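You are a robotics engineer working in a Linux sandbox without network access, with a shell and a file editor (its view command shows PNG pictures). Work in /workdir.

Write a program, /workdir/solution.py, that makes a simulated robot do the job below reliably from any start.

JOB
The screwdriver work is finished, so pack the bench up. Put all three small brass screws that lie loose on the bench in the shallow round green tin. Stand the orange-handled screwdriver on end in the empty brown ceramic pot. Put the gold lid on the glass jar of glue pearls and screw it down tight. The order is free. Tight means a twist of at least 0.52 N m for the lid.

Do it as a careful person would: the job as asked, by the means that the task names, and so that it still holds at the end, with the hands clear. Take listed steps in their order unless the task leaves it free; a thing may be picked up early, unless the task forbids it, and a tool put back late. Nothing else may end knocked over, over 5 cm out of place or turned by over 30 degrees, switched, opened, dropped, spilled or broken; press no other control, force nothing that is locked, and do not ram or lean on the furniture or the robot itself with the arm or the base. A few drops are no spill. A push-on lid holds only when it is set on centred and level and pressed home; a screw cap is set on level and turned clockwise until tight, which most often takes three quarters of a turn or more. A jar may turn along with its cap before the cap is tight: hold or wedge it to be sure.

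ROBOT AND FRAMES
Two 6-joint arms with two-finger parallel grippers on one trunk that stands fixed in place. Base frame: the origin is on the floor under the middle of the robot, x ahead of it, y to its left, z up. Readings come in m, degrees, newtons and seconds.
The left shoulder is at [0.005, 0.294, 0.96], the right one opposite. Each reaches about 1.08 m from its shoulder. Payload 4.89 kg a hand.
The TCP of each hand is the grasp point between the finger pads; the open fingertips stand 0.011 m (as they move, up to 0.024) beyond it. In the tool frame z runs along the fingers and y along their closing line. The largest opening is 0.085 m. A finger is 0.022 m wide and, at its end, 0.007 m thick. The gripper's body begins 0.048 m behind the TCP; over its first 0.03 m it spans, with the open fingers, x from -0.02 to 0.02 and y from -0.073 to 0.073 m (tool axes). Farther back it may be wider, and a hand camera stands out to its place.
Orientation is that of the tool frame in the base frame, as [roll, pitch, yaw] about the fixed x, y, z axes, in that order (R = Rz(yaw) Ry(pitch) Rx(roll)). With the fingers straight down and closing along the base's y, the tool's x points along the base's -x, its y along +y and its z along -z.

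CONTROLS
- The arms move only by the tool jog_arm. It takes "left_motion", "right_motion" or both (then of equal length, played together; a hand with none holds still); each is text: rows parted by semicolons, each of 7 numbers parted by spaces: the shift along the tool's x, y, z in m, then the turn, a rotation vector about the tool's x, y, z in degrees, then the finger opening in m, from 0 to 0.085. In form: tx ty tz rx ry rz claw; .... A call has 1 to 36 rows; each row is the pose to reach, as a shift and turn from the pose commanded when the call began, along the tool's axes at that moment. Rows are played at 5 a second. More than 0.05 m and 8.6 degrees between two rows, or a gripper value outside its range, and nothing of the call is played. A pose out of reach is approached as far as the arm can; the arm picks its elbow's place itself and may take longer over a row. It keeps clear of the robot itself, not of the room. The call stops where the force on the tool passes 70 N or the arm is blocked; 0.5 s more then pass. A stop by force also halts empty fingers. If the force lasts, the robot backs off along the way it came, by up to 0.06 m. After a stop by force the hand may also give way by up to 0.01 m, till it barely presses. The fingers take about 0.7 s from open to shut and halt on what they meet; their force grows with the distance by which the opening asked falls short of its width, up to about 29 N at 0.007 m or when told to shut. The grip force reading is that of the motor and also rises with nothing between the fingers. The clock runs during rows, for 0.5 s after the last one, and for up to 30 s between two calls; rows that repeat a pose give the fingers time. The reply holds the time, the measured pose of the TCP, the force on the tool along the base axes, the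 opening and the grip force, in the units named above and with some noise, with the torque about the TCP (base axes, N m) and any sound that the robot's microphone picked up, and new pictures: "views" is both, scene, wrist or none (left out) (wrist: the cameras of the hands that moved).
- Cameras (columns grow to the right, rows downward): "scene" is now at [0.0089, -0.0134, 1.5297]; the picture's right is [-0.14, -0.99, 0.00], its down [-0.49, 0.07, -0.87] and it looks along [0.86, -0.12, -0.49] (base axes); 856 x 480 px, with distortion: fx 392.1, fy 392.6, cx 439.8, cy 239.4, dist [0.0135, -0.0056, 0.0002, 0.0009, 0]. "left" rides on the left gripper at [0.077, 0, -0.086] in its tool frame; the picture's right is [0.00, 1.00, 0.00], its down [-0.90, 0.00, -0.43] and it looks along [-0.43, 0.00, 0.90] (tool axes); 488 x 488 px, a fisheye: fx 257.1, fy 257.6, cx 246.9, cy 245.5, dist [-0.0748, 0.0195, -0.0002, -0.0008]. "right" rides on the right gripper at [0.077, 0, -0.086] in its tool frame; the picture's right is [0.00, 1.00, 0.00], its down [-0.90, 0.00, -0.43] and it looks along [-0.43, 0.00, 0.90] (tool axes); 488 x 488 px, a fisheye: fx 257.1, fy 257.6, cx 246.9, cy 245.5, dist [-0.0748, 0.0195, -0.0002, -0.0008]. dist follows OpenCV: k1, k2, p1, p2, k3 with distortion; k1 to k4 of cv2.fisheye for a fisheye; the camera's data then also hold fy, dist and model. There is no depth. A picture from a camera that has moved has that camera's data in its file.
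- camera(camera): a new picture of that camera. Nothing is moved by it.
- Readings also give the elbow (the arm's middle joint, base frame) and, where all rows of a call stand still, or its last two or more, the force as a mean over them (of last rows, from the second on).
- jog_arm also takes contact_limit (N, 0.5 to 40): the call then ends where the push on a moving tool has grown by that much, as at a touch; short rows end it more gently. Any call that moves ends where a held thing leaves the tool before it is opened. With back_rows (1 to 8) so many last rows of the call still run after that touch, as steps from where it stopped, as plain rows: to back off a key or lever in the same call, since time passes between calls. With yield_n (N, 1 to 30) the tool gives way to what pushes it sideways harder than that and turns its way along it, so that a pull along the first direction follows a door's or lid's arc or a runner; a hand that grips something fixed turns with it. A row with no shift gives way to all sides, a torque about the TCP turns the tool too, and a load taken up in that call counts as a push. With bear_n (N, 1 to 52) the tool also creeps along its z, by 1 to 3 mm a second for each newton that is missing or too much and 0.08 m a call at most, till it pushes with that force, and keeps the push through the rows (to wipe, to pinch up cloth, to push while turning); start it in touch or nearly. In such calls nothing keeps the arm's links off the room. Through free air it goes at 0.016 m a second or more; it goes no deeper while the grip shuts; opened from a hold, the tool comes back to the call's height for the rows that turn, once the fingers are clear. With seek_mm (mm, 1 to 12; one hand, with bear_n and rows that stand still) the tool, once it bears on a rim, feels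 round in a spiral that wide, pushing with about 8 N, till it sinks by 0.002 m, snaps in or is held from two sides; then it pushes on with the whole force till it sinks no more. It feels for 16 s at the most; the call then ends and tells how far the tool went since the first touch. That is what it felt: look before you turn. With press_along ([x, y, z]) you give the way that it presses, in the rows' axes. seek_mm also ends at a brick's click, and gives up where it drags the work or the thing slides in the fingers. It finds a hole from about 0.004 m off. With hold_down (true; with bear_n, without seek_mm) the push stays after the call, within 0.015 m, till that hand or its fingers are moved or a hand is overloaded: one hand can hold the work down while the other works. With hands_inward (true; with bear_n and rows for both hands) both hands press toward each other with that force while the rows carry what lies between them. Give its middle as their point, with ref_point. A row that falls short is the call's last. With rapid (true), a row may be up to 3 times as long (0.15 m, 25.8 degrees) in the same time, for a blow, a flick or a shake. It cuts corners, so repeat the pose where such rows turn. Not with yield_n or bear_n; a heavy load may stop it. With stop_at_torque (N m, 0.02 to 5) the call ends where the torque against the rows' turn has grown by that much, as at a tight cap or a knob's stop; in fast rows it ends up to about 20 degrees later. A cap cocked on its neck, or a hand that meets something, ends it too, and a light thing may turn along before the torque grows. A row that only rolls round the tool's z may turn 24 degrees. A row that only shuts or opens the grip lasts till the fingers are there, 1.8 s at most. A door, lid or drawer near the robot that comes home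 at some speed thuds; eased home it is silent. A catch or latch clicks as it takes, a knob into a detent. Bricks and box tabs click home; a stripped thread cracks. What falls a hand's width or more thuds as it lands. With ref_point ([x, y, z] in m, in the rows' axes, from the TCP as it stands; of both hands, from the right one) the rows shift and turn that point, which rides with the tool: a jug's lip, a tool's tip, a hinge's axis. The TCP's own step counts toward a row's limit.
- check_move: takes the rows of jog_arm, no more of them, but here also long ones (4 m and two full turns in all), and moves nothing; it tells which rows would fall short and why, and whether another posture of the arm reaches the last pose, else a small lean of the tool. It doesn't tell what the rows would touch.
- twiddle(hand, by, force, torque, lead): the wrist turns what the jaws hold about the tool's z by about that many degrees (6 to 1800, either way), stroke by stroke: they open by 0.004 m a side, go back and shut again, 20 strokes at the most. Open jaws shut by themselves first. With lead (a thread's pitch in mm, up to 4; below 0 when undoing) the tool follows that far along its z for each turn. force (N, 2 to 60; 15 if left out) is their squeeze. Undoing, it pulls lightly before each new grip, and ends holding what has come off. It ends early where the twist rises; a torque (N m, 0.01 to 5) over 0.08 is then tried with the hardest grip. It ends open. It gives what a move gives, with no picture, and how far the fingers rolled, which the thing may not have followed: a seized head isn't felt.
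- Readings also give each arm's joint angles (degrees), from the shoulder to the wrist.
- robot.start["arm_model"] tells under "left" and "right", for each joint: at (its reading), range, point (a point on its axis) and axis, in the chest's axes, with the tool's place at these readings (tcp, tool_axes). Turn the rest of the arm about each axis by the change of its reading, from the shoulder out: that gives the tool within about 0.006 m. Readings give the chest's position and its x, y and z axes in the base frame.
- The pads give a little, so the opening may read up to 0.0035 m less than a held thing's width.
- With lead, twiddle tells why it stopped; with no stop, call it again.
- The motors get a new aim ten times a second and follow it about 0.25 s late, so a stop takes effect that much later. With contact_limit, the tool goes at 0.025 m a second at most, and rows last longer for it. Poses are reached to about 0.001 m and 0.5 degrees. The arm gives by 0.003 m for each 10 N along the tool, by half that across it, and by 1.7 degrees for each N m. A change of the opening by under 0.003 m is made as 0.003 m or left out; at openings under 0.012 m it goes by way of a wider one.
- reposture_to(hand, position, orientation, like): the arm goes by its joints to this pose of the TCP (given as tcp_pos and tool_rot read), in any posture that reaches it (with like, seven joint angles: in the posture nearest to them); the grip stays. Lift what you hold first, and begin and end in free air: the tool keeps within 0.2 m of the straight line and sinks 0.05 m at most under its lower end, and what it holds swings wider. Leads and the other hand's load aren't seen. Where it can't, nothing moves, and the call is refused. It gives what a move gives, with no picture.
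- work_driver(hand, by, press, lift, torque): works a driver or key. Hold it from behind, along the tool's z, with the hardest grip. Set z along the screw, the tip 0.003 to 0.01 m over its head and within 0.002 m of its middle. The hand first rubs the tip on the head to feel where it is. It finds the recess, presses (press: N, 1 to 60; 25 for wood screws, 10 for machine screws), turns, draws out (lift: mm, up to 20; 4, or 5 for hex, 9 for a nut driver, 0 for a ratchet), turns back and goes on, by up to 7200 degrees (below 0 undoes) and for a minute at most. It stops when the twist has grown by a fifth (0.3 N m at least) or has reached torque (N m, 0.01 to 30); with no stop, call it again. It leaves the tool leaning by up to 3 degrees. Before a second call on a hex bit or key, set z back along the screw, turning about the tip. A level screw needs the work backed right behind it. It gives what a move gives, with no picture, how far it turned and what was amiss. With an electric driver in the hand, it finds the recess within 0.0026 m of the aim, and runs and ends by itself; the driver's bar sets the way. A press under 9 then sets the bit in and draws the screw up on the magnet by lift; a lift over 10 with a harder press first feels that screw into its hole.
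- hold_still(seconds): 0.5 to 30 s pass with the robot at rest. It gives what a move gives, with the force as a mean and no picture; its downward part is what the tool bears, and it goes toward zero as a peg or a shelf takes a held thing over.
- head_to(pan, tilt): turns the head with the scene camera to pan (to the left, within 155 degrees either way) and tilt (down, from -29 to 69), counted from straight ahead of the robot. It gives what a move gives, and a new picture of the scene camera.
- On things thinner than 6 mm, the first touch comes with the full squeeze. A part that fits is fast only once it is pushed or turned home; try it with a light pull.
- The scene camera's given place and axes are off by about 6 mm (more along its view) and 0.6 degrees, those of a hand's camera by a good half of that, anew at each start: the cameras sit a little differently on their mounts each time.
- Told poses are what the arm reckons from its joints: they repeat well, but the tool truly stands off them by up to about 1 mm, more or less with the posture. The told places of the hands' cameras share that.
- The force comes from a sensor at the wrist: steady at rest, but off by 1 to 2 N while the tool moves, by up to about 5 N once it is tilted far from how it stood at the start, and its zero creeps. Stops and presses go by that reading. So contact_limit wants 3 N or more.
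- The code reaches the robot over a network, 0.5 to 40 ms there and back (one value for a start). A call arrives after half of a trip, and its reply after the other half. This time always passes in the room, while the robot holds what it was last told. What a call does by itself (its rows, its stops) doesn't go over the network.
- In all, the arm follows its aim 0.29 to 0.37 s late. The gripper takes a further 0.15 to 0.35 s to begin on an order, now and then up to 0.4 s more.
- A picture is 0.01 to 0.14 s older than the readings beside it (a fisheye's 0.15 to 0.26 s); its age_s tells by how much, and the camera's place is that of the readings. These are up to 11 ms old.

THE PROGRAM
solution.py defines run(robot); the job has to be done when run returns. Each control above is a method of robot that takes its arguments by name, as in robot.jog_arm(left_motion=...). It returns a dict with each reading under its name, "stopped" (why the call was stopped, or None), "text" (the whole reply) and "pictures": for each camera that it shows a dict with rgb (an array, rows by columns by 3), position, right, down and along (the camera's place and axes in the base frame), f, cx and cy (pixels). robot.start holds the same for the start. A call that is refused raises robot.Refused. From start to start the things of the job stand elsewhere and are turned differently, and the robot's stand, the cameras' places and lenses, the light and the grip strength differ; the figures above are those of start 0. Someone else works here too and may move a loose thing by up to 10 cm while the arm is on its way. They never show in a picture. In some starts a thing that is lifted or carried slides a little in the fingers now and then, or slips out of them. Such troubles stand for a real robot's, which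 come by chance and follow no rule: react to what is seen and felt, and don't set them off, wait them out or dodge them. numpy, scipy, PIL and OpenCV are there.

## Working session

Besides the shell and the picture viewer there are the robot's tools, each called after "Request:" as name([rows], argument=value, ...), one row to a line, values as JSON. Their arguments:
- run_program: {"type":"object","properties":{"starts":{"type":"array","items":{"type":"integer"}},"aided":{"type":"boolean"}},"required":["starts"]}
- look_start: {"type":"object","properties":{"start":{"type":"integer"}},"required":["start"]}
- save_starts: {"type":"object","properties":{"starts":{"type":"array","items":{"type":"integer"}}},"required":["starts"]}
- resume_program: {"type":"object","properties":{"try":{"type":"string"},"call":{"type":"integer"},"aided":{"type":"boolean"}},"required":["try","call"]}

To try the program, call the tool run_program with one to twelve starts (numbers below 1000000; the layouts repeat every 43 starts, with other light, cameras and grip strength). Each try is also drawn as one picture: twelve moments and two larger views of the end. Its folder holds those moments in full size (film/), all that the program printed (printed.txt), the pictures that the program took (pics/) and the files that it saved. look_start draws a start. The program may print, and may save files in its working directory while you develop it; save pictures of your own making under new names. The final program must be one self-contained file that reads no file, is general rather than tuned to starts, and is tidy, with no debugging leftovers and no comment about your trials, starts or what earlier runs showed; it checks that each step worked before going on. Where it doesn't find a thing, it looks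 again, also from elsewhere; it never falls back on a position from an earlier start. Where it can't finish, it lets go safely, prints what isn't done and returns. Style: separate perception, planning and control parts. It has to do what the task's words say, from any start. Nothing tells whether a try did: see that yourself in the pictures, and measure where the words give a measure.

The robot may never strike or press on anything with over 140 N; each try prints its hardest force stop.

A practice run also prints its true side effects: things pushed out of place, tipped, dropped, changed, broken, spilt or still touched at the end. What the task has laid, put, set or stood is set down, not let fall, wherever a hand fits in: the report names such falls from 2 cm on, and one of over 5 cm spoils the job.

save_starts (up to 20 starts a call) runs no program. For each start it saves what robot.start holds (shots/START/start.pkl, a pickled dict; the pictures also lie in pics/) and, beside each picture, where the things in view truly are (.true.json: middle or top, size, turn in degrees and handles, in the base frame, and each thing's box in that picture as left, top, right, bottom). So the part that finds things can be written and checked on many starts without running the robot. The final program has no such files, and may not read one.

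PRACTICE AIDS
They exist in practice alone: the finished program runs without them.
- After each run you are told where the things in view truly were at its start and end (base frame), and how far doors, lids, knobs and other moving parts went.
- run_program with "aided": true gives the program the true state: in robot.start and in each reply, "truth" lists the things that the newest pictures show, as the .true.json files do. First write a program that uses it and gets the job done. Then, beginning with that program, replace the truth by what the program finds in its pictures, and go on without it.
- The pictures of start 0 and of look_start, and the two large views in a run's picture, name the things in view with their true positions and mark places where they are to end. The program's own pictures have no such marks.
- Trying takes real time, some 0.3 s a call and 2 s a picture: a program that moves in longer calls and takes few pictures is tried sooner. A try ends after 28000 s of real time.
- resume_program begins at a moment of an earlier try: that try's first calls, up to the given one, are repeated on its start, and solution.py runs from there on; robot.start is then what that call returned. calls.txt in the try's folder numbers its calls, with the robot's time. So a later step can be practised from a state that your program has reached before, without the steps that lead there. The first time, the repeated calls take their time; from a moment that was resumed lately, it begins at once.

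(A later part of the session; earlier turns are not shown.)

View /workdir/dev/v.png

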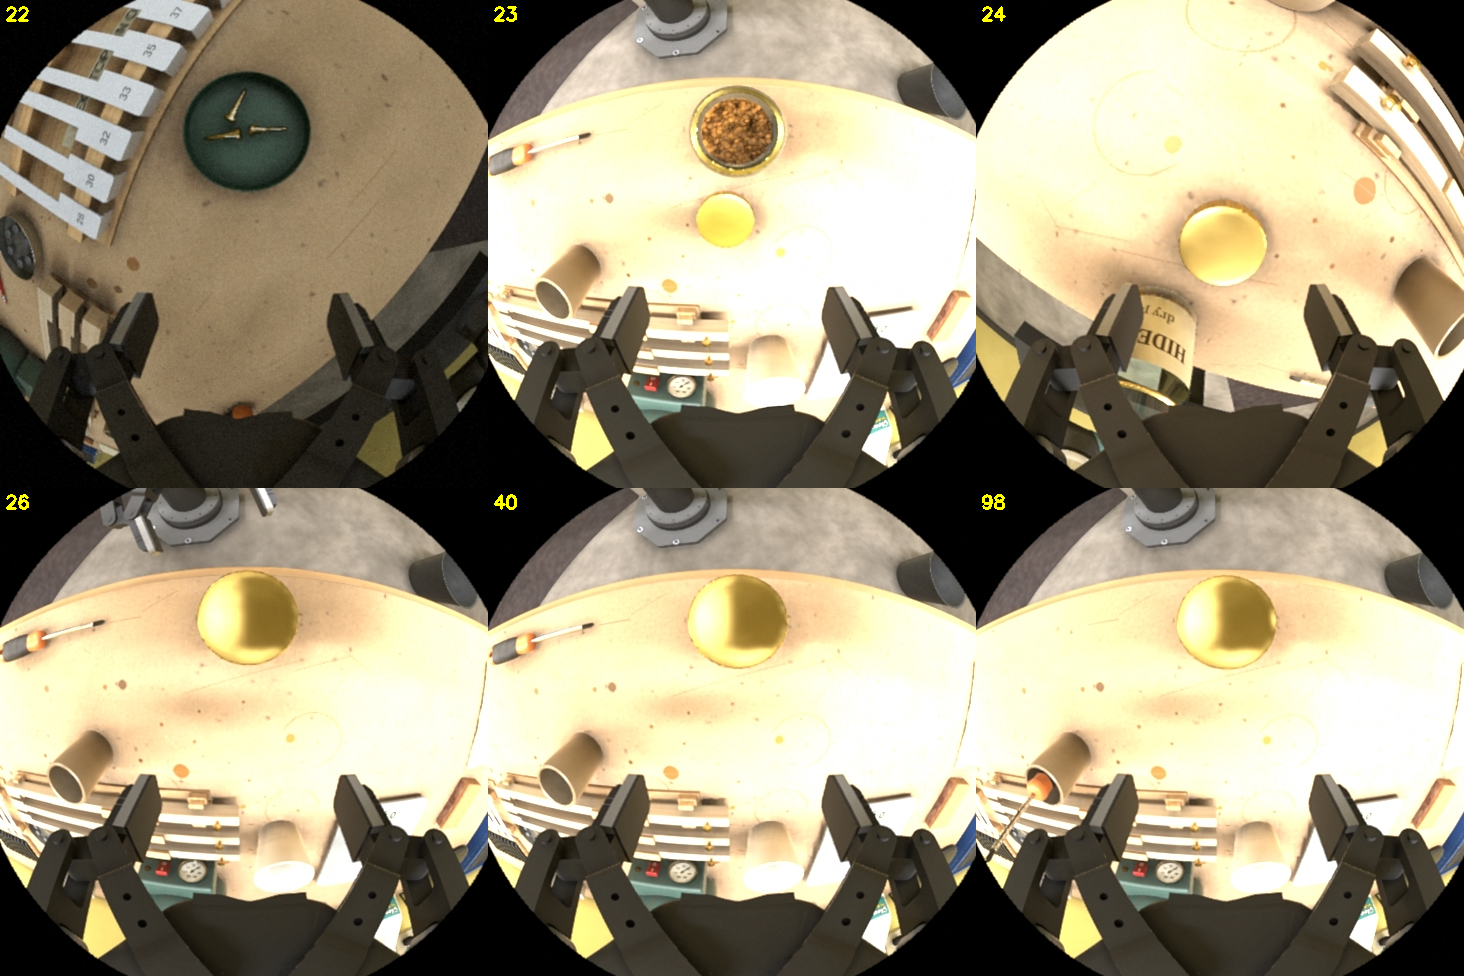

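```bash
cd /workdir; wc -l src/*.py; cat src/00_head.py src/10_geometry.py src/15_shapes.py src/20_view.py
```

```text
   17 src/00_head.py
  127 src/10_geometry.py
   41 src/15_shapes.py
  148 src/20_view.py
   60 src/21_calib.py
  220 src/22_kinds.py
  210 src/24_bench.py
  115 src/30_arm.py
  166 src/38_grasps.py
  312 src/40_planner.py
  193 src/50_control.py
  298 src/60_worker.py
  125 src/70_job.py
 2032 total
"""Packs up the bench: screws into the tin, screwdriver into the pot, lid tight on the glue jar.

The file has five parts: geometry, perception (pictures to a model of the bench), planning (that
model to reachable, collision-free poses), control (poses to robot calls) and the job itself.
Lengths are in metres, angles in degrees, positions in the robot's base frame.
"""
import copy
import itertools
import math
from collections import Counter, defaultdict
from dataclasses import dataclass, replace

import cv2
import numpy as np
from scipy import ndimage, optimize
from scipy.spatial.transform import Rotation


# ======================================================================================
# Geometry
# ======================================================================================

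FORWARD, LEFT, UP = np.eye(3)


class Trouble(Exception):
    """A step did not work out; the job puts itself in order and tries again."""


class OutOfReach(Trouble):
    """No hand can do what a step needs."""


class OutOfSight(Trouble):
    """A thing does not show where it was expected."""


def unit(vector):
    return np.asarray(vector, float) / np.linalg.norm(vector)


def wrap(angle):
    return (angle + 180.0) % 360.0 - 180.0


def direction(heading):
    """Level unit vector(s) at the given heading(s)."""
    angle = np.radians(heading)
    return np.stack([np.cos(angle), np.sin(angle), np.zeros_like(angle)], axis=-1)


def heading_of(vector):
    return math.degrees(math.atan2(vector[1], vector[0]))


def apart(a, b):
    """Level distance between two points."""
    return math.hypot(a[0] - b[0], a[1] - b[1])


def at_height(point, z):
    return np.array([point[0], point[1], z])


def turn(axis, angle):
    return Rotation.from_rotvec(unit(axis) * angle, degrees=True).as_matrix()


def tool_axes(heading, lean=0.0, roll=0.0):
    """Fingers down, closing across `heading`, the camera on the side that faces away from it.

    `lean` swings the fingers toward the heading, `roll` swings them to its left.
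    """
    angles = np.stack(np.broadcast_arrays(180.0 - roll, lean, heading + 180.0), axis=-1)
    return Rotation.from_euler("xyz", angles, degrees=True).as_matrix()


def make_pose(position, axes):
    """One pose, or a stack of them."""
    position = np.asarray(position, float)
    pose = np.zeros(np.broadcast_shapes(position.shape[:-1], axes.shape[:-2]) + (4, 4))
    pose[..., :3, :3], pose[..., :3, 3], pose[..., 3, 3] = axes, position, 1.0
    return pose


def level_pose(position, heading):
    return make_pose(position, turn(UP, heading))


def pose_holding(point, axes, local):
    """The pose with these axes that brings the tool-frame point `local` to `point`."""
    return make_pose(point - np.einsum("...ij,...j->...i", axes, local), axes)


def shifted(pose, shift):
    return make_pose(pose[..., :3, 3] + shift, pose[..., :3, :3])


def backed(pose, distance):
    """The pose drawn back along its own z."""
    return shifted(pose, -distance * pose[..., :3, 2])


def rolled(pose, angle):
    """The pose turned about its own z: clockwise from above when the fingers point down."""
    return make_pose(pose[:3, 3], pose[:3, :3] @ turn(UP, angle))


def roll_between(a, b):
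    """How far pose `b` is rolled from pose `a`."""
    return heading_of(a[:3, :3].T @ b[:3, 0])


def transform(pose, points):
    return np.asarray(points) @ np.swapaxes(pose[..., :3, :3], -1, -2) + pose[..., None, :3, 3]


def combinations_of(*choices):
    """All combinations of the choices, as one flat array for each of them."""
    return [values.ravel() for values in np.meshgrid(*map(np.asarray, choices), indexing="ij")]


def pose_gap(a, b):
    """Distance and angle between two poses."""
    cosine = (np.trace(a[:3, :3].T @ b[:3, :3]) - 1) / 2
    return np.linalg.norm(b[:3, 3] - a[:3, 3]), math.degrees(math.acos(np.clip(cosine, -1, 1)))


def straight(start, end, step=0.03, swing=6.0):
    """Evenly spaced poses on the straight way from `start` (left out) to `end`."""
    length, angle = pose_gap(start, end)
    count = max(1, math.ceil(length / step), math.ceil(angle / swing))
    share = np.arange(1, count + 1)[:, None] / count
    rotation = Rotation.from_matrix(start[:3, :3].T @ end[:3, :3]).as_rotvec()
    poses = np.tile(np.eye(4), (count, 1, 1))
    poses[:, :3, :3] = start[:3, :3] @ Rotation.from_rotvec(share * rotation).as_matrix()
    poses[:, :3, 3] = start[:3, 3] + share * (end[:3, 3] - start[:3, 3])
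    return poses


def balls_along(start, end, radius, count):
    """Rows of (x, y, z, radius) for balls strung from `start` to `end`."""
    return np.column_stack([np.linspace(start, end, count), np.full(count, radius)])



OPEN, SHUT = 0.085, 0.0
CAMERA_PLACE = np.array([0.077, 0.0, -0.086])
CAMERA_AXES = np.column_stack([LEFT, unit([-0.90, 0.0, -0.43]), unit([-0.43, 0.0, 0.90])])
IMAGE_CIRCLE = 264


def fingertip(opening):
    """How far the fingertips stand beyond the TCP; they advance as the fingers close."""
    return float(np.interp(opening, [0.015, 0.03, 0.045, 0.058, 0.07, 0.085],
                           [0.0242, 0.0234, 0.0215, 0.0191, 0.0157, 0.0107]))


def finger_balls(opening):
    """The two pads and their backing, as balls in the tool frame."""
    tip, half = fingertip(opening), opening / 2
    parts = []
    for side in (-1, 1):
        pad, back = side * (half + 0.0035), side * (half + 0.007)
        for x in (-0.0075, 0.0, 0.0075):
            parts.append(balls_along([x, pad, tip - 0.0035], [x, pad, tip - 0.012], 0.0037, 2))
        for x in (-0.0045, 0.0045):
            parts.append(balls_along([x, back, tip - 0.012], [x, back, tip - 0.034], 0.007, 4))
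    return np.vstack(parts)


def hand_balls(opening):
    """Linkages, body and camera, as balls in the tool frame."""
    tip, half = fingertip(opening), opening / 2
    parts = [balls_along([0, 0, -0.11], [0, 0, -0.20], 0.042, 5),
             balls_along([0.035, 0, -0.105], [0.06, 0, -0.10], 0.013, 2),
             [[0, 0, -0.08, 0.031], [-0.032, 0, -0.095, 0.02], [0.081, 0, -0.096, 0.023]]]
    for side in (-1, 1):
        parts.append([[0, side * 0.02, -0.066, 0.019], [0, side * 0.022, -0.09, 0.023]])
        for x in (-0.007, 0.007):
            parts.append(balls_along([x, side * (half + 0.02), tip - 0.05],
                                     [x, side * (0.054 + 0.1 * half), -0.074 - 0.3 * half], 0.012, 4))
            parts.append(balls_along([x, side * (half + 0.008), tip - 0.046],
                                     [x, side * 0.02, -0.06], 0.011, 3))
    return np.vstack(parts)


# ======================================================================================
# Perception
# ======================================================================================

ROUGH_BENCH_HEIGHT = 0.935
TIN_FLOOR = 0.004
POT_FLOOR = 0.006
SCREW_AREA = 0.00014
MOVED_BY_AT_MOST = 0.11


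def ramp(values, low, high):
    return np.clip((values - low) / (high - low), 0.0, 1.0).astype(np.float32)


def blur(image, sigma):
    return cv2.GaussianBlur(image.astype(np.float32), (0, 0), sigma)


def shrink(mask, cells):
    return cv2.erode(mask.astype(np.uint8), np.ones((2 * cells + 1,) * 2, np.uint8)) > 0


def peak(score):
    """Index of the largest value, to a fraction of a cell, and that value."""
    top = np.array(np.unravel_index(np.argmax(score), score.shape))
    index = top.astype(float)
    for axis, step in enumerate(np.eye(2, dtype=int)):
        if 0 < top[axis] < score.shape[axis] - 1:
            before, at, after = (score[tuple(top + k * step)] for k in (-1, 0, 1))
            index[axis] += 0.5 * (after - before) / (2 * at - before - after + 1e-9)
    return index, float(score[tuple(top)])


@dataclass(frozen=True)
class Grid:
    """A level raster over the bench: rows run along x, columns along y."""
    corner: tuple
    shape: tuple
    cell: float

    @classmethod
    def between(cls, low, high, cell):
        return cls((low[0], low[1]), tuple(round((high[i] - low[i]) / cell) + 1 for i in (0, 1)), cell)

    @classmethod
    def around(cls, point, radius, cell):
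        return cls.between(np.subtract(point[:2], radius), np.add(point[:2], radius), cell)

    def with_cell(self, cell):
        return Grid.between(self.corner, self.place(np.subtract(self.shape, 1), 0.0), cell)

    def place(self, index, z):
        level = np.asarray(index, float) * self.cell + self.corner
        return np.concatenate([level, np.full(level.shape[:-1] + (1,), z)], axis=-1)

    def index(self, points):
        return (np.asarray(points)[..., :2] - self.corner) / self.cell

    def points(self, z):
        return self.place(np.moveaxis(np.indices(self.shape), 0, -1), z)


class Lens:
    """A hand camera's fisheye optics, and how its true mount differs from the told one."""

    def __init__(self, picture):
        self.focal = np.array([picture["f"], picture["fy"]])
        self.centre = np.array([picture["cx"], picture["cy"]])
        self.bend = [*picture["dist"][3::-1], 1.0]
        self.mount = np.zeros(6)

    def _spread(self, angle):
        return angle * np.polyval(self.bend, angle ** 2)

    def pixels(self, local):
        aside = np.hypot(local[..., 0], local[..., 1]) + 1e-9
        scale = self._spread(np.arctan2(aside, local[..., 2])) / aside
        return local[..., :2] * scale[..., None] * self.focal + self.centre

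    def rays(self, pixels):
        flat = (np.asarray(pixels, float) - self.centre) / self.focal
        spread, angles = np.linalg.norm(flat, axis=-1, keepdims=True) + 1e-9, np.linspace(0, 1.2, 400)
        angle = np.interp(spread, self._spread(angles), angles)
        return np.concatenate([flat / spread * np.sin(angle), np.cos(angle)], axis=-1)


class View:
    """One picture, with the parts masked out that show the robot's own hand.

    Three of its tones are log ratios to the bench's colour, which takes out exposure and colour
    cast: lighter, redder (red over green) and yellower (green over blue). The fourth marks glare.
    """

    def __init__(self, picture, lens, opening):
        self.lens = lens
        self.told = make_pose(picture["position"], np.column_stack(
            [picture["right"], picture["down"], picture["along"]]))
        red, green, blue = np.moveaxis(np.log(picture["rgb"].astype(np.float32) + 8.0), -1, 0)
        self.clear = np.ones(red.shape, np.uint8)
        self._mask_hand(opening)
        tones = np.dstack([(red + green + blue) / 3, red - green, green - blue])
        wooden = (self.clear > 0) & (red > green + 0.04) & (green > blue + 0.08) & (green > math.log(55))
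        tones -= np.median(tones[wooden if wooden.any() else self.clear > 0], axis=0)
        self.tones = np.dstack([tones, ramp(np.minimum(red, green), math.log(235), math.log(252))])

    def _mask_hand(self, opening):
        rows, columns = np.indices(self.clear.shape)
        self.clear[np.hypot(columns - self.lens.centre[0], rows - self.lens.centre[1]) > IMAGE_CIRCLE] = 0
        balls = np.vstack([finger_balls(opening), hand_balls(opening)])
        local = (balls[:, :3] - CAMERA_PLACE) @ CAMERA_AXES
        for centre, radius in zip(local, balls[:, 3]):
            distance = np.linalg.norm(centre)
            if centre[2] > 0.4 * distance and distance > 2 * radius:
                size = self.lens.focal[0] * math.asin((radius + 0.002) / distance)
                cv2.circle(self.clear, tuple(int(v) for v in self.lens.pixels(centre)), int(size), 0, -1)

    def without(self, outlines):
        """The view with bodies masked out as well, each given by points on its outline."""
        view = copy.copy(self)
        view.clear = self.clear.copy()
        for outline in outlines:
            if np.all((outline - self.pose[:3, 3]) @ self.pose[:3, 2] > 0):
                cv2.fillConvexPoly(view.clear, cv2.convexHull(self.pixels(outline).round().astype(np.int32)), 0)
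        return view

    @property
    def pose(self):
        mount = self.lens.mount
        return self.told @ make_pose(mount[:3], Rotation.from_rotvec(mount[3:]).as_matrix())

    def pixels(self, points):
        pose = self.pose
        return self.lens.pixels((points - pose[:3, 3]) @ pose[:3, :3])

    def sample(self, points):
        """The tones seen at a two-dimensional array of points, and which of them are in sight."""
        where = self.pixels(points).astype(np.float32)
        return (cv2.remap(self.tones, where, None, cv2.INTER_LINEAR, borderMode=cv2.BORDER_REPLICATE),
                cv2.remap(self.clear, where, None, cv2.INTER_NEAREST) > 0)

    def trust(self, points):
        """How much this view counts at the points: most where it looks steeply and from near by."""
        sight = self.pose[:3, 3] - points
        distance = np.linalg.norm(sight, axis=-1)
        return (np.maximum(sight[..., 2], 0.0) / distance) ** 3 * (0.25 / distance) ** 2
```

```bash
cd /workdir; cat src/21_calib.py src/22_kinds.py
```

```text
def match_specks(views, grid, level, half=10, reach=14):
    """Specks of the bench top that show in two views: the views' numbers and the specks' rays."""
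    points, plans = grid.points(level), []
    for view in views:
        tones, seen = view.sample(points)
        grey, eye = tones[..., 0], view.pose[:3, 3]
        seen &= np.linalg.norm(points - eye, axis=-1) < 1.5 * (eye[2] - level)
        calm = shrink(seen & (np.abs(blur(grey, 3) - blur(grey, 12)) < 0.12), half)
        plans.append((blur(grey, 1) - blur(grey, 5), calm))
    numbers, rays, size = [], [], half + reach
    for pair in itertools.combinations(range(len(views)), 2):
        (first, calm), (second, also_calm) = (plans[number] for number in pair)
        usable = np.pad((calm & also_calm)[size:-size, size:-size], size).astype(np.uint8)
        corners = cv2.goodFeaturesToTrack(first, 60, 0.03, 12, mask=usable, blockSize=5)
        for column, row in [] if corners is None else corners[:, 0].astype(int):
            index, likeness = peak(cv2.matchTemplate(
                second[row - size:row + size + 1, column - size:column + size + 1],
                first[row - half:row + half + 1, column - half:column + half + 1], cv2.TM_CCOEFF_NORMED))
            if likeness > 0.7:
                places = grid.place([(row, column), index - reach + (row, column)], level)
                numbers.append(pair)
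                rays.append([(place - views[number].pose[:3, 3]) @ views[number].pose[:3, :3]
                             for number, place in zip(pair, places)])
    return np.array(numbers, int).reshape(-1, 2), np.array(rays).reshape(-1, 2, 3)


def calibrate(views, grid, level):
    """Corrects the cameras' mounts until the views agree on the specks; returns the bench's height.

    Each view may also stand off by a little on its own, as the arm does from posture to posture.
    """
    numbers, rays = match_specks(views, grid, level)
    lenses = list(dict.fromkeys(view.lens for view in views))
    owner = [lenses.index(view.lens) for view in views]
    told = np.array([view.told for view in views])
    spread = np.concatenate([[0.001], np.tile([0.003] * 3 + [0.005] * 3, len(lenses)),
                             np.full(3 * len(views), 0.0005)])

    def unpack(guess):
        rise, mounts, offsets = np.split(guess * spread, [1, 1 + 6 * len(lenses)])
        return level + rise[0], mounts.reshape(-1, 6), offsets.reshape(-1, 3)

    def gaps(guess):
        height, mounts, offsets = unpack(guess)
        eyes = told[:, :3, 3] + np.einsum("vij,vj->vi", told[:, :3, :3], mounts[owner, :3]) + offsets
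        axes = told[:, :3, :3] @ Rotation.from_rotvec(mounts[owner, 3:]).as_matrix()
        sight = np.einsum("mkij,mkj->mki", axes[numbers], rays)
        hits = eyes[numbers] + sight * (height - eyes[numbers][..., 2:]) / sight[..., 2:]
        return hits[:, 0, :2] - hits[:, 1, :2]

    guess = np.zeros(len(spread))
    for tolerance in (0.008, 0.004, 0.002, 0.001, 0.0007, 0.0007):
        weights = 1 / (1 + np.sum(gaps(guess) ** 2, axis=1, keepdims=True) / tolerance ** 2) / 0.0005
        guess = optimize.least_squares(lambda x: np.concatenate([(gaps(x) * weights).ravel(), x]), guess).x
    height, mounts, _ = unpack(guess)
    for lens, mount in zip(lenses, mounts):
        lens.mount = mount
    return height


def green_cue(tones, cell):
    return ramp(-tones[..., 1], 0.16, 0.3)


def gold_cue(tones, cell):
    yellow = ramp(tones[..., 2], 0.04, 0.22) * ramp(-tones[..., 1], -0.14, -0.06)
    return np.maximum(yellow, tones[..., 3])


def hollow_cue(tones, cell):
    """Brown and in deep shade, with the shade's edge brought out."""
    light = tones[..., 0]
    shade = (ramp(-light, 0.3, 0.9) + ramp(blur(light, 0.003 / cell) - light, -0.12, 0.12)) / 2
    return shade * ramp(-np.abs(blur(tones[..., 1], 0.002 / cell)), -0.2, -0.1)


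def orange_cue(tones, cell):
    return ramp(tones[..., 1], 0.1, 0.22)


def rubber_cue(tones, cell):
    return ramp(-tones[..., 2], 0.06, 0.14) * ramp(-tones[..., 0], 0.1, 0.35)


def speck_cue(tones, cell):
    """Whatever stands out from the surface around it in shade or hue."""
    coarse = cv2.resize(tones, None, fx=cell / 0.005, fy=cell / 0.005, interpolation=cv2.INTER_AREA)
    around = cv2.resize(cv2.medianBlur(coarse, 5), tones.shape[1::-1])
    light, _, yellow, _ = np.moveaxis(tones - around, -1, 0)
    return ramp(np.hypot(light / 0.4, yellow / 0.17), 0.25, 1.0)


def brass_cue(tones, cell):
    """Specks that glint, or have a yellow close by that is purer than that of wood or stains."""
    window = np.ones((2 * round(0.0016 / cell) + 1,) * 2, np.uint8)
    light, red, yellow, glare = np.moveaxis(blur(tones, 0.0015 / cell), -1, 0)
    glint = glare + 0.25 * np.maximum(light - blur(light, 0.003 / cell) - 0.02, 0.0)
    golden = ramp(cv2.dilate(yellow - 1.8 * np.abs(red), window) + cv2.dilate(glint, window), -0.025, 0.03)
    return cv2.morphologyEx(speck_cue(tones, cell), cv2.MORPH_CLOSE, window) * golden


def clutter_cue(tones, cell):
    """Whatever is not plain bench top."""
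    light, red, yellow, _ = np.moveaxis(tones, -1, 0)
    foreign = np.maximum(ramp(np.hypot(red, yellow), 0.08, 0.16), ramp(-light, 0.6, 1.0))
    return np.maximum(speck_cue(tones, cell), foreign)


def merge(views, grid, z, cues):
    """Each cue on the level plane at height z, averaged over the views."""
    points = grid.points(z)
    totals, weights = np.zeros((len(cues), *grid.shape), np.float32), np.full(grid.shape, 0.01, np.float32)
    for view in views:
        tones, seen = view.sample(points)
        weight = view.trust(points) * shrink(seen, 2)
        totals += [weight * cue(tones, grid.cell) for cue in cues]
        weights += weight
    return dict(zip(cues, totals / weights))


@dataclass(frozen=True)
class Round:
    """A kind of upright round thing: its size, and the rings of a cue that mark it at some height.

    Each band is (inner radius, outer radius, weight). A full fit scores about 1.
    """
    name: str
    radius: float
    height: float
    hollow: bool
    marked_at: float
    cue: object
    bands: tuple
    least_fit: float

    def distance(self, local):
        aside = np.hypot(local[..., 0], local[..., 1]) - self.radius
        aside, above = np.abs(aside + 0.002) - 0.002 if self.hollow else aside, local[..., 2] - self.height
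        return np.hypot(np.maximum(aside, 0), np.maximum(above, 0)) + np.minimum(np.maximum(aside, above), 0)

    def balls(self):
        ring = direction(np.arange(0.0, 360.0, 30.0)) * (self.radius - 0.007)
        heights = np.linspace(0.007, self.height - 0.007, math.ceil(self.height / 0.03))
        return np.array([[x, y, z, 0.007] for x, y, _ in ring for z in heights])

    def outline(self):
        ring = direction(np.arange(0.0, 360.0, 20.0)) * self.radius
        return np.vstack([ring, ring + self.height * UP])

    def _fits(self, views, grid, level):
        half = math.ceil(max(outer for _, outer, _ in self.bands) / grid.cell) + 1
        radius = np.hypot(*np.mgrid[-half:half + 1, -half:half + 1]) * grid.cell
        rings = [ramp(np.minimum(radius - inner, outer - radius), -grid.cell / 2, grid.cell / 2)
                 for inner, outer, _ in self.bands]
        kernel = sum(ring / ring.sum() * weight for ring, (*_, weight) in zip(rings, self.bands))
        points = grid.points(level + self.marked_at)
        total, weights = np.zeros(grid.shape), np.full(grid.shape, 0.01)
        for view in views:
            tones, seen = view.sample(points)
            in_sight = cv2.filter2D(seen.astype(np.float32), -1, np.abs(kernel) / np.abs(kernel).sum())
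            weight = view.trust(points) * ramp(in_sight, 0.5, 0.9) ** 2
            fit = cv2.filter2D(self.cue(tones, grid.cell) * seen, -1, kernel) / np.maximum(in_sight, 0.7)
            total, weights = total + weight * fit, weights + weight
        return total / weights

    def sightings(self, views, area, level, allowed):
        """Yields the best place for such a thing among the allowed cells, and the fit there."""
        rough = area.place(peak(self._fits(views, area, level) * allowed)[0], level)
        close = Grid.around(rough, self.radius + 0.025, 0.0005)
        nearby = np.linalg.norm(close.points(level) - rough, axis=-1) < 0.008
        index, fit = peak(self._fits(views, close, level) * nearby)
        yield level_pose(close.place(index, level), 0.0), fit


@dataclass(frozen=True)
class Patch:
    """A strip on both sides of a long thing's axis, from `start` to `end` as seen from its middle."""
    cue: object
    start: float
    end: float
    outer: float
    inner: float = 0.0

    def mean(self, marks, grid, middles, heading):
        """The cue's mean over the strip, for each of the places given for the thing's middle."""
        along = np.linspace(self.start, self.end, 11)[1::2, None, None] * direction(heading)
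        across = np.linspace(self.inner, self.outer, 5)[1::2, None] * direction(heading + 90.0)
        offsets = (along + np.vstack([-across, across])).reshape(-1, 3)
        where = grid.index(middles[:, None] + offsets)[..., ::-1].astype(np.float32)
        return cv2.remap(marks[self.cue], where, None, cv2.INTER_LINEAR).mean(axis=1)


@dataclass(frozen=True)
class Long:
    """A kind of long thing that lies flat: patches that must show their cue, and some that must not.

    `spine` lists (place along the axis, radius); `blank` pairs each patch with its weight.
    """
    name: str
    length: float
    axis_height: float
    spine: tuple
    marked: tuple
    blank: tuple
    least_fit: float

    @property
    def height(self):
        return 2 * self.axis_height

    def balls(self):
        return np.array([[along, 0.0, self.axis_height, radius] for along, radius in self.spine])

    def distance(self, local):
        return np.min([np.linalg.norm(local - ball[:3], axis=-1) - ball[3] for ball in self.balls()], axis=0)

    def _fits(self, marks, grid, middles, headings):
        fits = []
        for heading in headings:
            marked = [patch.mean(marks, grid, middles, heading) for patch in self.marked]
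            spoilt = sum(weight * patch.mean(marks, grid, middles, heading) for patch, weight in self.blank)
            fits.append((np.mean(marked, axis=0) + np.min(marked, axis=0)) / 2 - spoilt)
        return np.array(fits)

    def sightings(self, views, area, level, allowed):
        """Yields places for such a thing among the allowed cells, the best first, and their fits."""
        patches = self.marked + tuple(patch for patch, _ in self.blank)
        marks = merge(views, area, level + self.axis_height, list({patch.cue for patch in patches}))
        marks = {cue: mark * allowed for cue, mark in marks.items()}
        promise = marks[next(patch.cue for patch in self.marked if patch.start < 0 < patch.end)].ravel()
        strongest = np.argsort(promise)[-30000:]
        middles = area.points(level).reshape(-1, 3)[strongest[promise[strongest] > 0.25]]
        if not len(middles):
            return
        step = math.degrees(0.005 / self.length)
        headings = np.arange(0.0, 360.0, step)
        fits = self._fits(marks, area, middles, headings)
        while len(middles):
            row, column = np.unravel_index(np.argmax(fits), fits.shape)
            places = Grid.around(middles[column], 0.003, 0.0005).points(level).reshape(-1, 3)
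            turns = headings[row] + np.linspace(-step, step, 13)
            fine = self._fits(marks, area, places, turns)
            row, column = np.unravel_index(np.argmax(fine), fine.shape)
            frame = level_pose(places[column], turns[row])
            yield frame, float(fine[row, column])
            local = transform(np.linalg.inv(frame), area.points(level + self.axis_height))
            taken = (np.abs(local[..., 0]) < self.length / 2 + 0.002) & (np.abs(local[..., 1]) < 0.005)
            marks = {cue: mark * ~taken for cue, mark in marks.items()}
            along, across, _ = transform(np.linalg.inv(frame), middles).T
            others = np.hypot(along / 0.8, across / 0.3) > self.length
            middles, fits = middles[others], fits[:, others]


TIN = Round("tin", 0.044, 0.02, True, 0.02, green_cue,
            ((0.0, 0.038, 0.3), (0.038, 0.044, 0.7), (0.044, 0.05, -0.7), (0.05, 0.06, -0.3)), 0.45)
POT = Round("pot", 0.03, 0.085, True, 0.085, hollow_cue,
            ((0.0, 0.023, 0.4), (0.023, 0.026, 0.9), (0.026, 0.029, -1.3)), 0.5)
JAR = Round("jar", 0.034, 0.108, False, 0.092, gold_cue,
            ((0.021, 0.0255, -0.7), (0.0258, 0.0288, 1.4), (0.029, 0.034, -0.7)), 0.33)
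LID = Round("lid", 0.029, 0.015, False, 0.013, gold_cue,
            ((0.0, 0.025, 0.4), (0.025, 0.0285, 0.6), (0.0285, 0.032, -0.6), (0.032, 0.04, -0.4)), 0.38)
SHUT_JAR = replace(LID, name="jar", radius=0.034, height=0.115, marked_at=0.111)
STANDING_SCREW = Round("screw", 0.006, 0.029, False, 0.005, brass_cue, ((0.0, 0.005, 1.0), (0.008, 0.016, -1.0)), 0.6)
FULL_POT = replace(POT, radius=0.04, height=0.21, hollow=False)
DRIVER = Long("screwdriver", 0.204, 0.0155,
              ((-0.087, 0.015), (-0.07, 0.017), (-0.053, 0.017), (-0.036, 0.015), (-0.022, 0.0135),
               (-0.01, 0.0135), *((along, 0.005) for along in np.linspace(0.01, 0.098, 9))),
              (Patch(orange_cue, -0.102, -0.086, 0.013), Patch(rubber_cue, -0.085, -0.024, 0.013),
               Patch(orange_cue, -0.023, 0.001, 0.0125), Patch(speck_cue, 0.005, 0.1, 0.0025)),
              ((Patch(orange_cue, -0.084, -0.026, 0.02), 0.3), (Patch(orange_cue, 0.003, 0.012, 0.016), 0.3),
               (Patch(speck_cue, 0.02, 0.1, 0.012, 0.007), 0.4)), 0.33)
SCREW = Long("screw", 0.029, 0.004, ((-0.011, 0.0035), (-0.004, 0.0035), (0.003, 0.004), (0.01, 0.006)),
             (Patch(brass_cue, -0.013, -0.006, 0.0018), Patch(brass_cue, -0.006, 0.001, 0.0022),
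              Patch(brass_cue, 0.001, 0.008, 0.0024), Patch(brass_cue, 0.008, 0.013, 0.0045)),
             ((Patch(clutter_cue, -0.016, 0.004, 0.009, 0.0055), 0.45),
              (Patch(clutter_cue, 0.004, 0.016, 0.011, 0.0075), 0.45),
              (Patch(clutter_cue, -0.024, -0.017, 0.004), 0.35), (Patch(clutter_cue, 0.017, 0.024, 0.004), 0.35),
              (Patch(clutter_cue, -0.025, 0.025, 0.022, 0.011), 0.6)), 0.2)
```

```bash
cd /workdir; cat src/24_bench.py src/30_arm.py
```

```text
@dataclass(eq=False)
class Thing:
    """One thing of the job. Its frame lies under its middle, x along its axis (toward a tip or head)."""
    kind: object
    frame: np.ndarray
    fit: float = 1.0

    @property
    def place(self):
        return self.frame[:3, 3]

    @property
    def heading(self):
        return heading_of(self.frame[:3, 0])

    @property
    def doubtful(self):
        """Stains and glints can pass for a screw with a poor fit."""
        return self.kind is SCREW and self.fit < 0.5

    def distance(self, points):
        return self.kind.distance(transform(np.linalg.inv(self.frame), points))


def sweep_heights(views, grid, level, tallest=0.1, step=0.003):
    """For each cell, the height at which the views' edges fall together; 0 where none do."""
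    heights, points, plans = np.arange(0.0, tallest, step), grid.points(level), []
    for view in views:
        tones, seen = view.sample(points)
        detail = blur(tones[..., 0], 0.001 / grid.cell) - blur(tones[..., 0], 0.004 / grid.cell)
        detail /= np.sqrt(blur(detail ** 2, 0.005 / grid.cell) + 0.04 ** 2)
        weight = np.sqrt(view.trust(points)) * shrink(seen, 3)
        plans.append(np.dstack([detail * weight, weight]).astype(np.float32))
    agreement = []
    for height in heights:
        layers = []
        for view, plan in zip(views, plans):
            eye = view.pose[:3, 3]
            scale = 1 - height / (eye[2] - level)
            toward_eye = np.column_stack([scale * np.eye(2), grid.index(eye)[::-1] * (1 - scale)])
            layers.append(cv2.warpAffine(plan, toward_eye, grid.shape[::-1]))
        pairs = blur(np.sum(layers, axis=0) ** 2 - np.sum(np.square(layers), axis=0), 0.006 / grid.cell)
        agreement.append(pairs[..., 0] / (pairs[..., 1] + 0.02))
    return np.where(np.max(agreement, axis=0) > 0.22, heights[np.argmax(agreement, axis=0)], 0.0)


def smooth_relief(heights, raised, cell):
    """Drops crumbs, fills gaps, and gives each raised cell the median height of those around it."""
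    raised = ndimage.binary_opening(raised, np.ones((3, 3)))
    window, median = round(0.04 / cell), np.zeros(heights.shape)
    count = ndimage.uniform_filter(raised.astype(float), window)
    for height in np.unique(heights[raised]):
        as_high = ndimage.uniform_filter((raised & (heights >= height)).astype(float), window)
        median[as_high > 0.5 * count + 1e-6] = height
    filled = ndimage.binary_fill_holes(ndimage.binary_closing(raised, np.ones((window // 3,) * 2)))
    pieces, _ = ndimage.label(filled)
    return median * filled * (np.bincount(pieces.ravel())[pieces] * cell ** 2 > 0.0006)


class Bench:
    """What is known of the bench: its top, the fixed clutter on it and the things of the job."""

    AREA = Grid.between((0.52, -0.72), (1.14, 0.56), 0.002)

    def __init__(self):
        self.level, self.edge = ROUGH_BENCH_HEIGHT, self.AREA.corner[0]
        self.relief = np.zeros(self.AREA.shape)
        self.things, self.standing = [], []

    def all_of(self, kind):
        return [thing for thing in self.things if thing.kind.name == kind.name]

    def clearance(self, points, but=()):
        """Distance from the points to the nearest thing of the job."""
        distances = [thing.distance(points) for thing in self.things if thing not in but and not thing.doubtful]
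        return np.min(distances + [np.ones(points.shape[:-1])], axis=0)

    def covered(self, points, margin):
        """Which points of the top lie under or within `margin` of a thing other than a screw."""
        covered = np.zeros(points.shape[:-1], bool)
        for thing in self.things:
            if isinstance(thing.kind, Round):
                covered |= np.linalg.norm((points - thing.place)[..., :2], axis=-1) < thing.kind.radius + margin
            elif thing.kind is DRIVER:
                covered |= thing.distance(points + DRIVER.axis_height * UP) < margin
        return covered

    def relief_at(self, points):
        return ndimage.map_coordinates(self.relief, np.moveaxis(self.AREA.index(points), -1, 0), order=0)

    def pitfalls(self, points, drop, load):
        """How bad it would be for the load to fall this far at the points.

        It may stray off the edge, the more so from a height, or land among clutter or in a vessel.
        """
        harm = 4.0 * drop + 3.0 * ramp((self.edge - points[..., 0]) / (0.03 + 0.7 * drop), -1.0, 0.0)
        harm += 0.5 * (self.relief_at(points) > 0)
        for thing in self.things:
            if isinstance(thing.kind, Round) and thing is not load:
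                aside = np.linalg.norm((points - thing.place)[..., :2], axis=-1) - thing.kind.radius
                harm += 3.0 * ramp(-aside, -0.04, -0.01) * (drop > max(thing.kind.height, 0.05))
        return harm

    def calibrate(self, views):
        self.level = calibrate(views, self.AREA.with_cell(0.001), self.level)

    def map_clutter(self, views):
        points, cell = self.AREA.points(self.level), self.AREA.cell
        clutter = merge(views, self.AREA, self.level, [clutter_cue])[clutter_cue]
        in_view = np.any([view.sample(points)[1] for view in views], axis=0)
        self.edge = points[np.argmax(np.median(np.where(in_view, clutter, 1.0), axis=1) < 0.3), 0, 0]
        heights = sweep_heights(views, self.AREA, self.level)
        raised = (heights > 0.005) & (blur(clutter, 0.006 / cell) > 0.22) & (points[..., 0] > self.edge + 0.03)
        self.relief = smooth_relief(heights, raised & ~self.covered(points, 0.015), cell)

    def sight(self, views, kind, near=None, within=0.0):
        """The things of this kind that the views show, anywhere or within a distance of a point."""
        small = kind.name == SCREW.name
        if near is None:
            area = self.AREA.with_cell(0.001) if small else self.AREA
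        else:
            area = Grid.around(near, within + (DRIVER.length / 2 if kind is DRIVER else 0.06), 0.001)
        points = area.points(self.level)
        allowed = np.ones(area.shape, bool)
        if small:
            allowed = (points[..., 0] > self.edge + 0.002) & ~self.covered(points, 0.004)
            outlines = [thing.place + thing.kind.outline() for thing in self.things if isinstance(thing.kind, Round)]
            views = [view.without(outlines) for view in views]
        if kind is STANDING_SCREW:
            allowed &= points[..., 0] > self.edge + 0.012
            allowed &= np.linalg.norm((points - near)[..., :2], axis=-1) < within
        found = []
        for frame, fit in itertools.islice(kind.sightings(views, area, self.level, allowed), 10 if small else 1):
            on_top = not small or self.relief_at(frame[None, :3, 3])[0] < 0.015
            if fit > kind.least_fit and on_top and (near is None or apart(frame[:3, 3], near) < within):
                found.append(Thing(kind, frame, fit))
        return sorted(found, key=lambda thing: -thing.fit)

    def find_things(self, views, lifted, slips):
        """Models the bench anew.

        What has been `lifted` may be in its place by now; near the `slips`, a screw may have landed on its head.
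        """
        self.things = []
        tin, pot, jar, lid, driver = (self.sight(views, kind) for kind in (TIN, POT, JAR, LID, DRIVER))
        shut = self.sight(views, SHUT_JAR) if lifted[LID.name] else []
        if shut and (not lid or shut[0].fit > lid[0].fit):
            jar, lid = shut, []
        if pot and lifted[DRIVER.name] and collar_shows(pot[0], views):
            pot[0].kind, driver = FULL_POT, []
        self.things = tin + pot + jar + lid + driver
        self.map_clutter(views)
        screws = self.sight(views, SCREW)[:5]
        self.things += screws
        suspects = slips if all(screw.doubtful for screw in screws) else []
        self.standing = [screw for place in suspects for screw in self.sight(views, STANDING_SCREW, place, 0.1)]

    def review(self, view):
        """Makes sure that the view shows none of the tall things in a new place."""
        for thing in self.all_of(POT) + self.all_of(JAR):
            for found in self.sight([view], thing.kind, thing.place, MOVED_BY_AT_MOST):
                if found.fit > 0.45 and apart(found.place, thing.place) > 0.025:
                    thing.frame = found.frame
                    raise Trouble(f"the {thing.kind.name} has been moved")

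    def relocate(self, thing, view):
        """Corrects a thing's place from a close view."""
        found = self.sight([view], thing.kind, thing.place, 0.03 if thing.kind is SCREW else 0.018)
        if not found or found[0].fit < 0.33:
            raise OutOfSight(f"the {thing.kind.name} does not show where it was expected")
        thing.frame, thing.fit = found[0].frame, found[0].fit


def screws_in(tin, view):
    """How many screws lie in the tin, and points that cover them."""
    grid = Grid.around(tin.place, TIN.radius, 0.0005)
    points = grid.points(tin.place[2] + TIN_FLOOR + SCREW.axis_height)
    tones, seen = view.sample(points)
    eye = view.pose[:3, 3]
    at_rim = points + (eye - points) * (tin.place[2] + TIN.height - points[..., 2:]) / (eye[2] - points[..., 2:])
    inside = np.maximum(*(np.linalg.norm((p - tin.place)[..., :2], axis=-1) for p in (points, at_rim))) < 0.04
    brass = seen & inside & (blur(green_cue(tones, grid.cell), 1.5) < 0.5)
    pieces, _ = ndimage.label(ndimage.binary_closing(brass, np.ones((5, 5))))
    shares = np.bincount(pieces.ravel()) * grid.cell ** 2 / SCREW_AREA
    shares[0] = 0.0
    return sum(max(1, round(share)) for share in shares if share > 0.3), points[shares[pieces] > 0.3][::5]


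def orange_area(point, radius, view):
    """How much bright orange the view shows around a point, and what share of that spot is in sight."""
    toward = unit(view.pose[:3, 3] - point)
    across = unit(np.cross(toward, [0.01, 0.0, 1.0]))
    a, b = np.mgrid[-radius:radius:0.001, -radius:radius:0.001][..., None]
    tones, seen = view.sample(point + a * across + b * np.cross(toward, across))
    return np.sum(ramp(tones[..., 1], 0.22, 0.32) * seen) * 0.001 ** 2, seen.mean()


def collar_shows(pot, views):
    """Whether the screwdriver's orange collar shows in the pot's mouth."""
    mouth = pot.place + (POT.height + 0.013) * UP
    areas, in_sight = np.transpose([orange_area(mouth, 0.03, view) for view in views])
    distances = np.array([np.linalg.norm(view.pose[:3, 3] - mouth) for view in views])
    return np.average(areas, weights=(in_sight / distances) ** 4 + 1e-9) > 0.00019


def butt_shows(frame, view):
    """Whether the orange butt of a screwdriver with this frame shows in the view."""
    return orange_area(transform(frame, [[-0.093, 0.0, DRIVER.axis_height]])[0], 0.014, view)[0] > 0.00012

# ======================================================================================
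# Planning
# ======================================================================================

TURNING_JOINTS = [0, 1, 3, 4, 5, 6]
PARKED = np.array([-48.0, -12.0, 84.0, 72.0, 90.0, -48.0])
SIDEWAYS = np.array([-20.0, -20.0, 100.0, -20.0, -90.0, 0.0])
FOREARM = slice(8, 12)
TRUNK_FRONT = 0.12
HOVER = 0.06
HOLD_HOVER = 0.09
TRAVEL_HEIGHT = 0.17
CARRY_HEIGHT = 0.017
COLLAR = -0.007
LID_GRIP = 0.0215
LID_SEAT = 0.0995
JAR_GRIP = 0.085
JAR_HOLD = 0.05
REGRIP_OPENING = 0.07


class Arm:
    """Closed-form kinematics of one six-joint arm, for batches of postures or poses."""

    def __init__(self, start, side):
        model, chest = start["arm_model"][side], np.array(start["chest position"])
        point = np.array(model["point"])[TURNING_JOINTS] + chest
        axis = np.array(model["axis"])[TURNING_JOINTS]
        reach = np.array(model["tcp"]) + chest - point[4]
        self.mirror = 1 if side == "left" else -1
        self.base = point[0]
        self.upper = np.linalg.norm(np.cross(point[2] - point[1], axis[1]))
        self.fore = np.linalg.norm(np.cross(point[3] - point[2], axis[1]))
        self.upper_offset = (point[1] - point[0]) @ axis[1]
        self.wrist_offset = (point[4] - point[0]) @ axis[1]
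        self.wrist, self.tool = abs(reach @ axis[4]), abs(reach @ axis[5])
        self.limits = np.array(model["range"])[TURNING_JOINTS]

    def _chain(self, joints):
        angle = np.radians(joints)[..., None]
        out = direction(-self.mirror * joints[..., 0])
        across = np.cross(UP, out)

        def pitched(pitch):
            return out * np.sin(pitch) + UP * np.cos(pitch)

        shoulder, bend, pitch, swing, spin = (angle[..., i, :] for i in range(1, 6))
        elbow = self.base + self.upper * pitched(shoulder)
        first = elbow + self.fore * pitched(shoulder + bend)
        second = first + self.wrist_offset * across
        link = pitched(shoulder + bend - pitch + np.pi / 2)
        third = second + self.wrist * link
        z = -pitched(shoulder + bend - pitch) * np.sin(swing) - self.mirror * across * np.cos(swing)
        x = -link * np.cos(spin) + self.mirror * np.cross(z, link) * np.sin(spin)
        return across, elbow, first, second, third, x, z

    def poses(self, joints):
        *_, third, x, z = self._chain(joints)
        poses = np.zeros(joints.shape[:-1] + (4, 4))
        poses[..., :3, :] = np.stack([x, np.cross(z, x), z, third + self.tool * z], axis=-1)
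        poses[..., 3, 3] = 1.0
        return poses

    def link_balls(self, joints):
        """Centres (..., n, 3) and radii (n,) of balls that cover the links."""
        across, elbow, first, second, third, _, _ = self._chain(joints)
        shoulder, knee = self.base + self.upper_offset * across, elbow + self.upper_offset * across
        centres = [shoulder + (knee - shoulder) * t for t in (0.4, 0.6, 0.8, 1.0)]
        centres += [elbow + (first - elbow) * t for t in np.linspace(0, 1, 8)]
        centres += [(first + second) / 2, second, (second + third) / 2, third]
        radii = [0.06] * 3 + [0.08, 0.08] + [0.05] * 6 + [0.062, 0.048, 0.064, 0.048, 0.064]
        return np.stack(centres, axis=-2), np.array(radii)

    def own_room(self, joints, opening):
        """The least gap between the hand and its own forearm, or between the wrist and the trunk."""
        links, radii = self.link_balls(joints)
        hand = hand_balls(opening)
        offsets = transform(self.poses(joints), hand[:, :3])[..., None, :] - links[..., None, FOREARM, :]
        to_forearm = np.linalg.norm(offsets, axis=-1) - hand[:, 3:] - radii[FOREARM]
        return np.minimum(to_forearm.min(axis=(-1, -2)) - 0.004, links[..., -1, 0] - radii[-1] - TRUNK_FRONT)

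    def solve(self, poses, wrist=1):
        """Elbow-up joint angles for the poses, NaN where out of reach; `wrist` -1 flips the wrist."""
        x, z = poses[..., :3, 0], poses[..., :3, 2]
        centre = poses[..., :3, 3] - self.tool * z - self.base

        def dot(a, b):
            return np.sum(a * b, axis=-1)

        with np.errstate(invalid="ignore"):
            heading = np.arctan2(centre[..., 1], centre[..., 0]) - np.arcsin(
                self.wrist_offset / np.hypot(centre[..., 0], centre[..., 1]))
            out = direction(np.degrees(heading))
            swing = wrist * np.arccos(np.clip(-self.mirror * dot(z, np.cross(UP, out)), -1, 1))
            dip = np.arctan2(-wrist * dot(z, out), -wrist * z[..., 2])
            link = out * np.cos(dip)[..., None] - UP * np.sin(dip)[..., None]
            end = centre - self.wrist * link
            ahead, above = dot(end, out), end[..., 2]
            bend = np.arccos((ahead ** 2 + above ** 2 - self.upper ** 2 - self.fore ** 2)
                             / (2 * self.upper * self.fore))
            shoulder = np.arctan2(ahead, above) - np.arctan2(
                self.fore * np.sin(bend), self.upper + self.fore * np.cos(bend))
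            spin = np.arctan2(self.mirror * dot(x, np.cross(z, link)), -dot(x, link))
            joints = np.degrees(np.stack([-self.mirror * heading, shoulder, bend,
                                          shoulder + bend - dip, swing, spin], axis=-1))
            middle = self.limits.mean(axis=1)
            return middle + wrap(joints - middle)

    def slack(self, joints):
        """Degrees left to the nearest joint limit or singular posture; negative if unusable."""
        to_limit = np.minimum(joints - self.limits[:, 0], self.limits[:, 1] - joints).min(axis=-1)
        to_singular = np.minimum(joints[..., 2] - 8.0, np.abs(joints[..., 4]) - 10.0)
        return np.nan_to_num(np.minimum(to_limit, to_singular) - 4.0, nan=-90.0)
```

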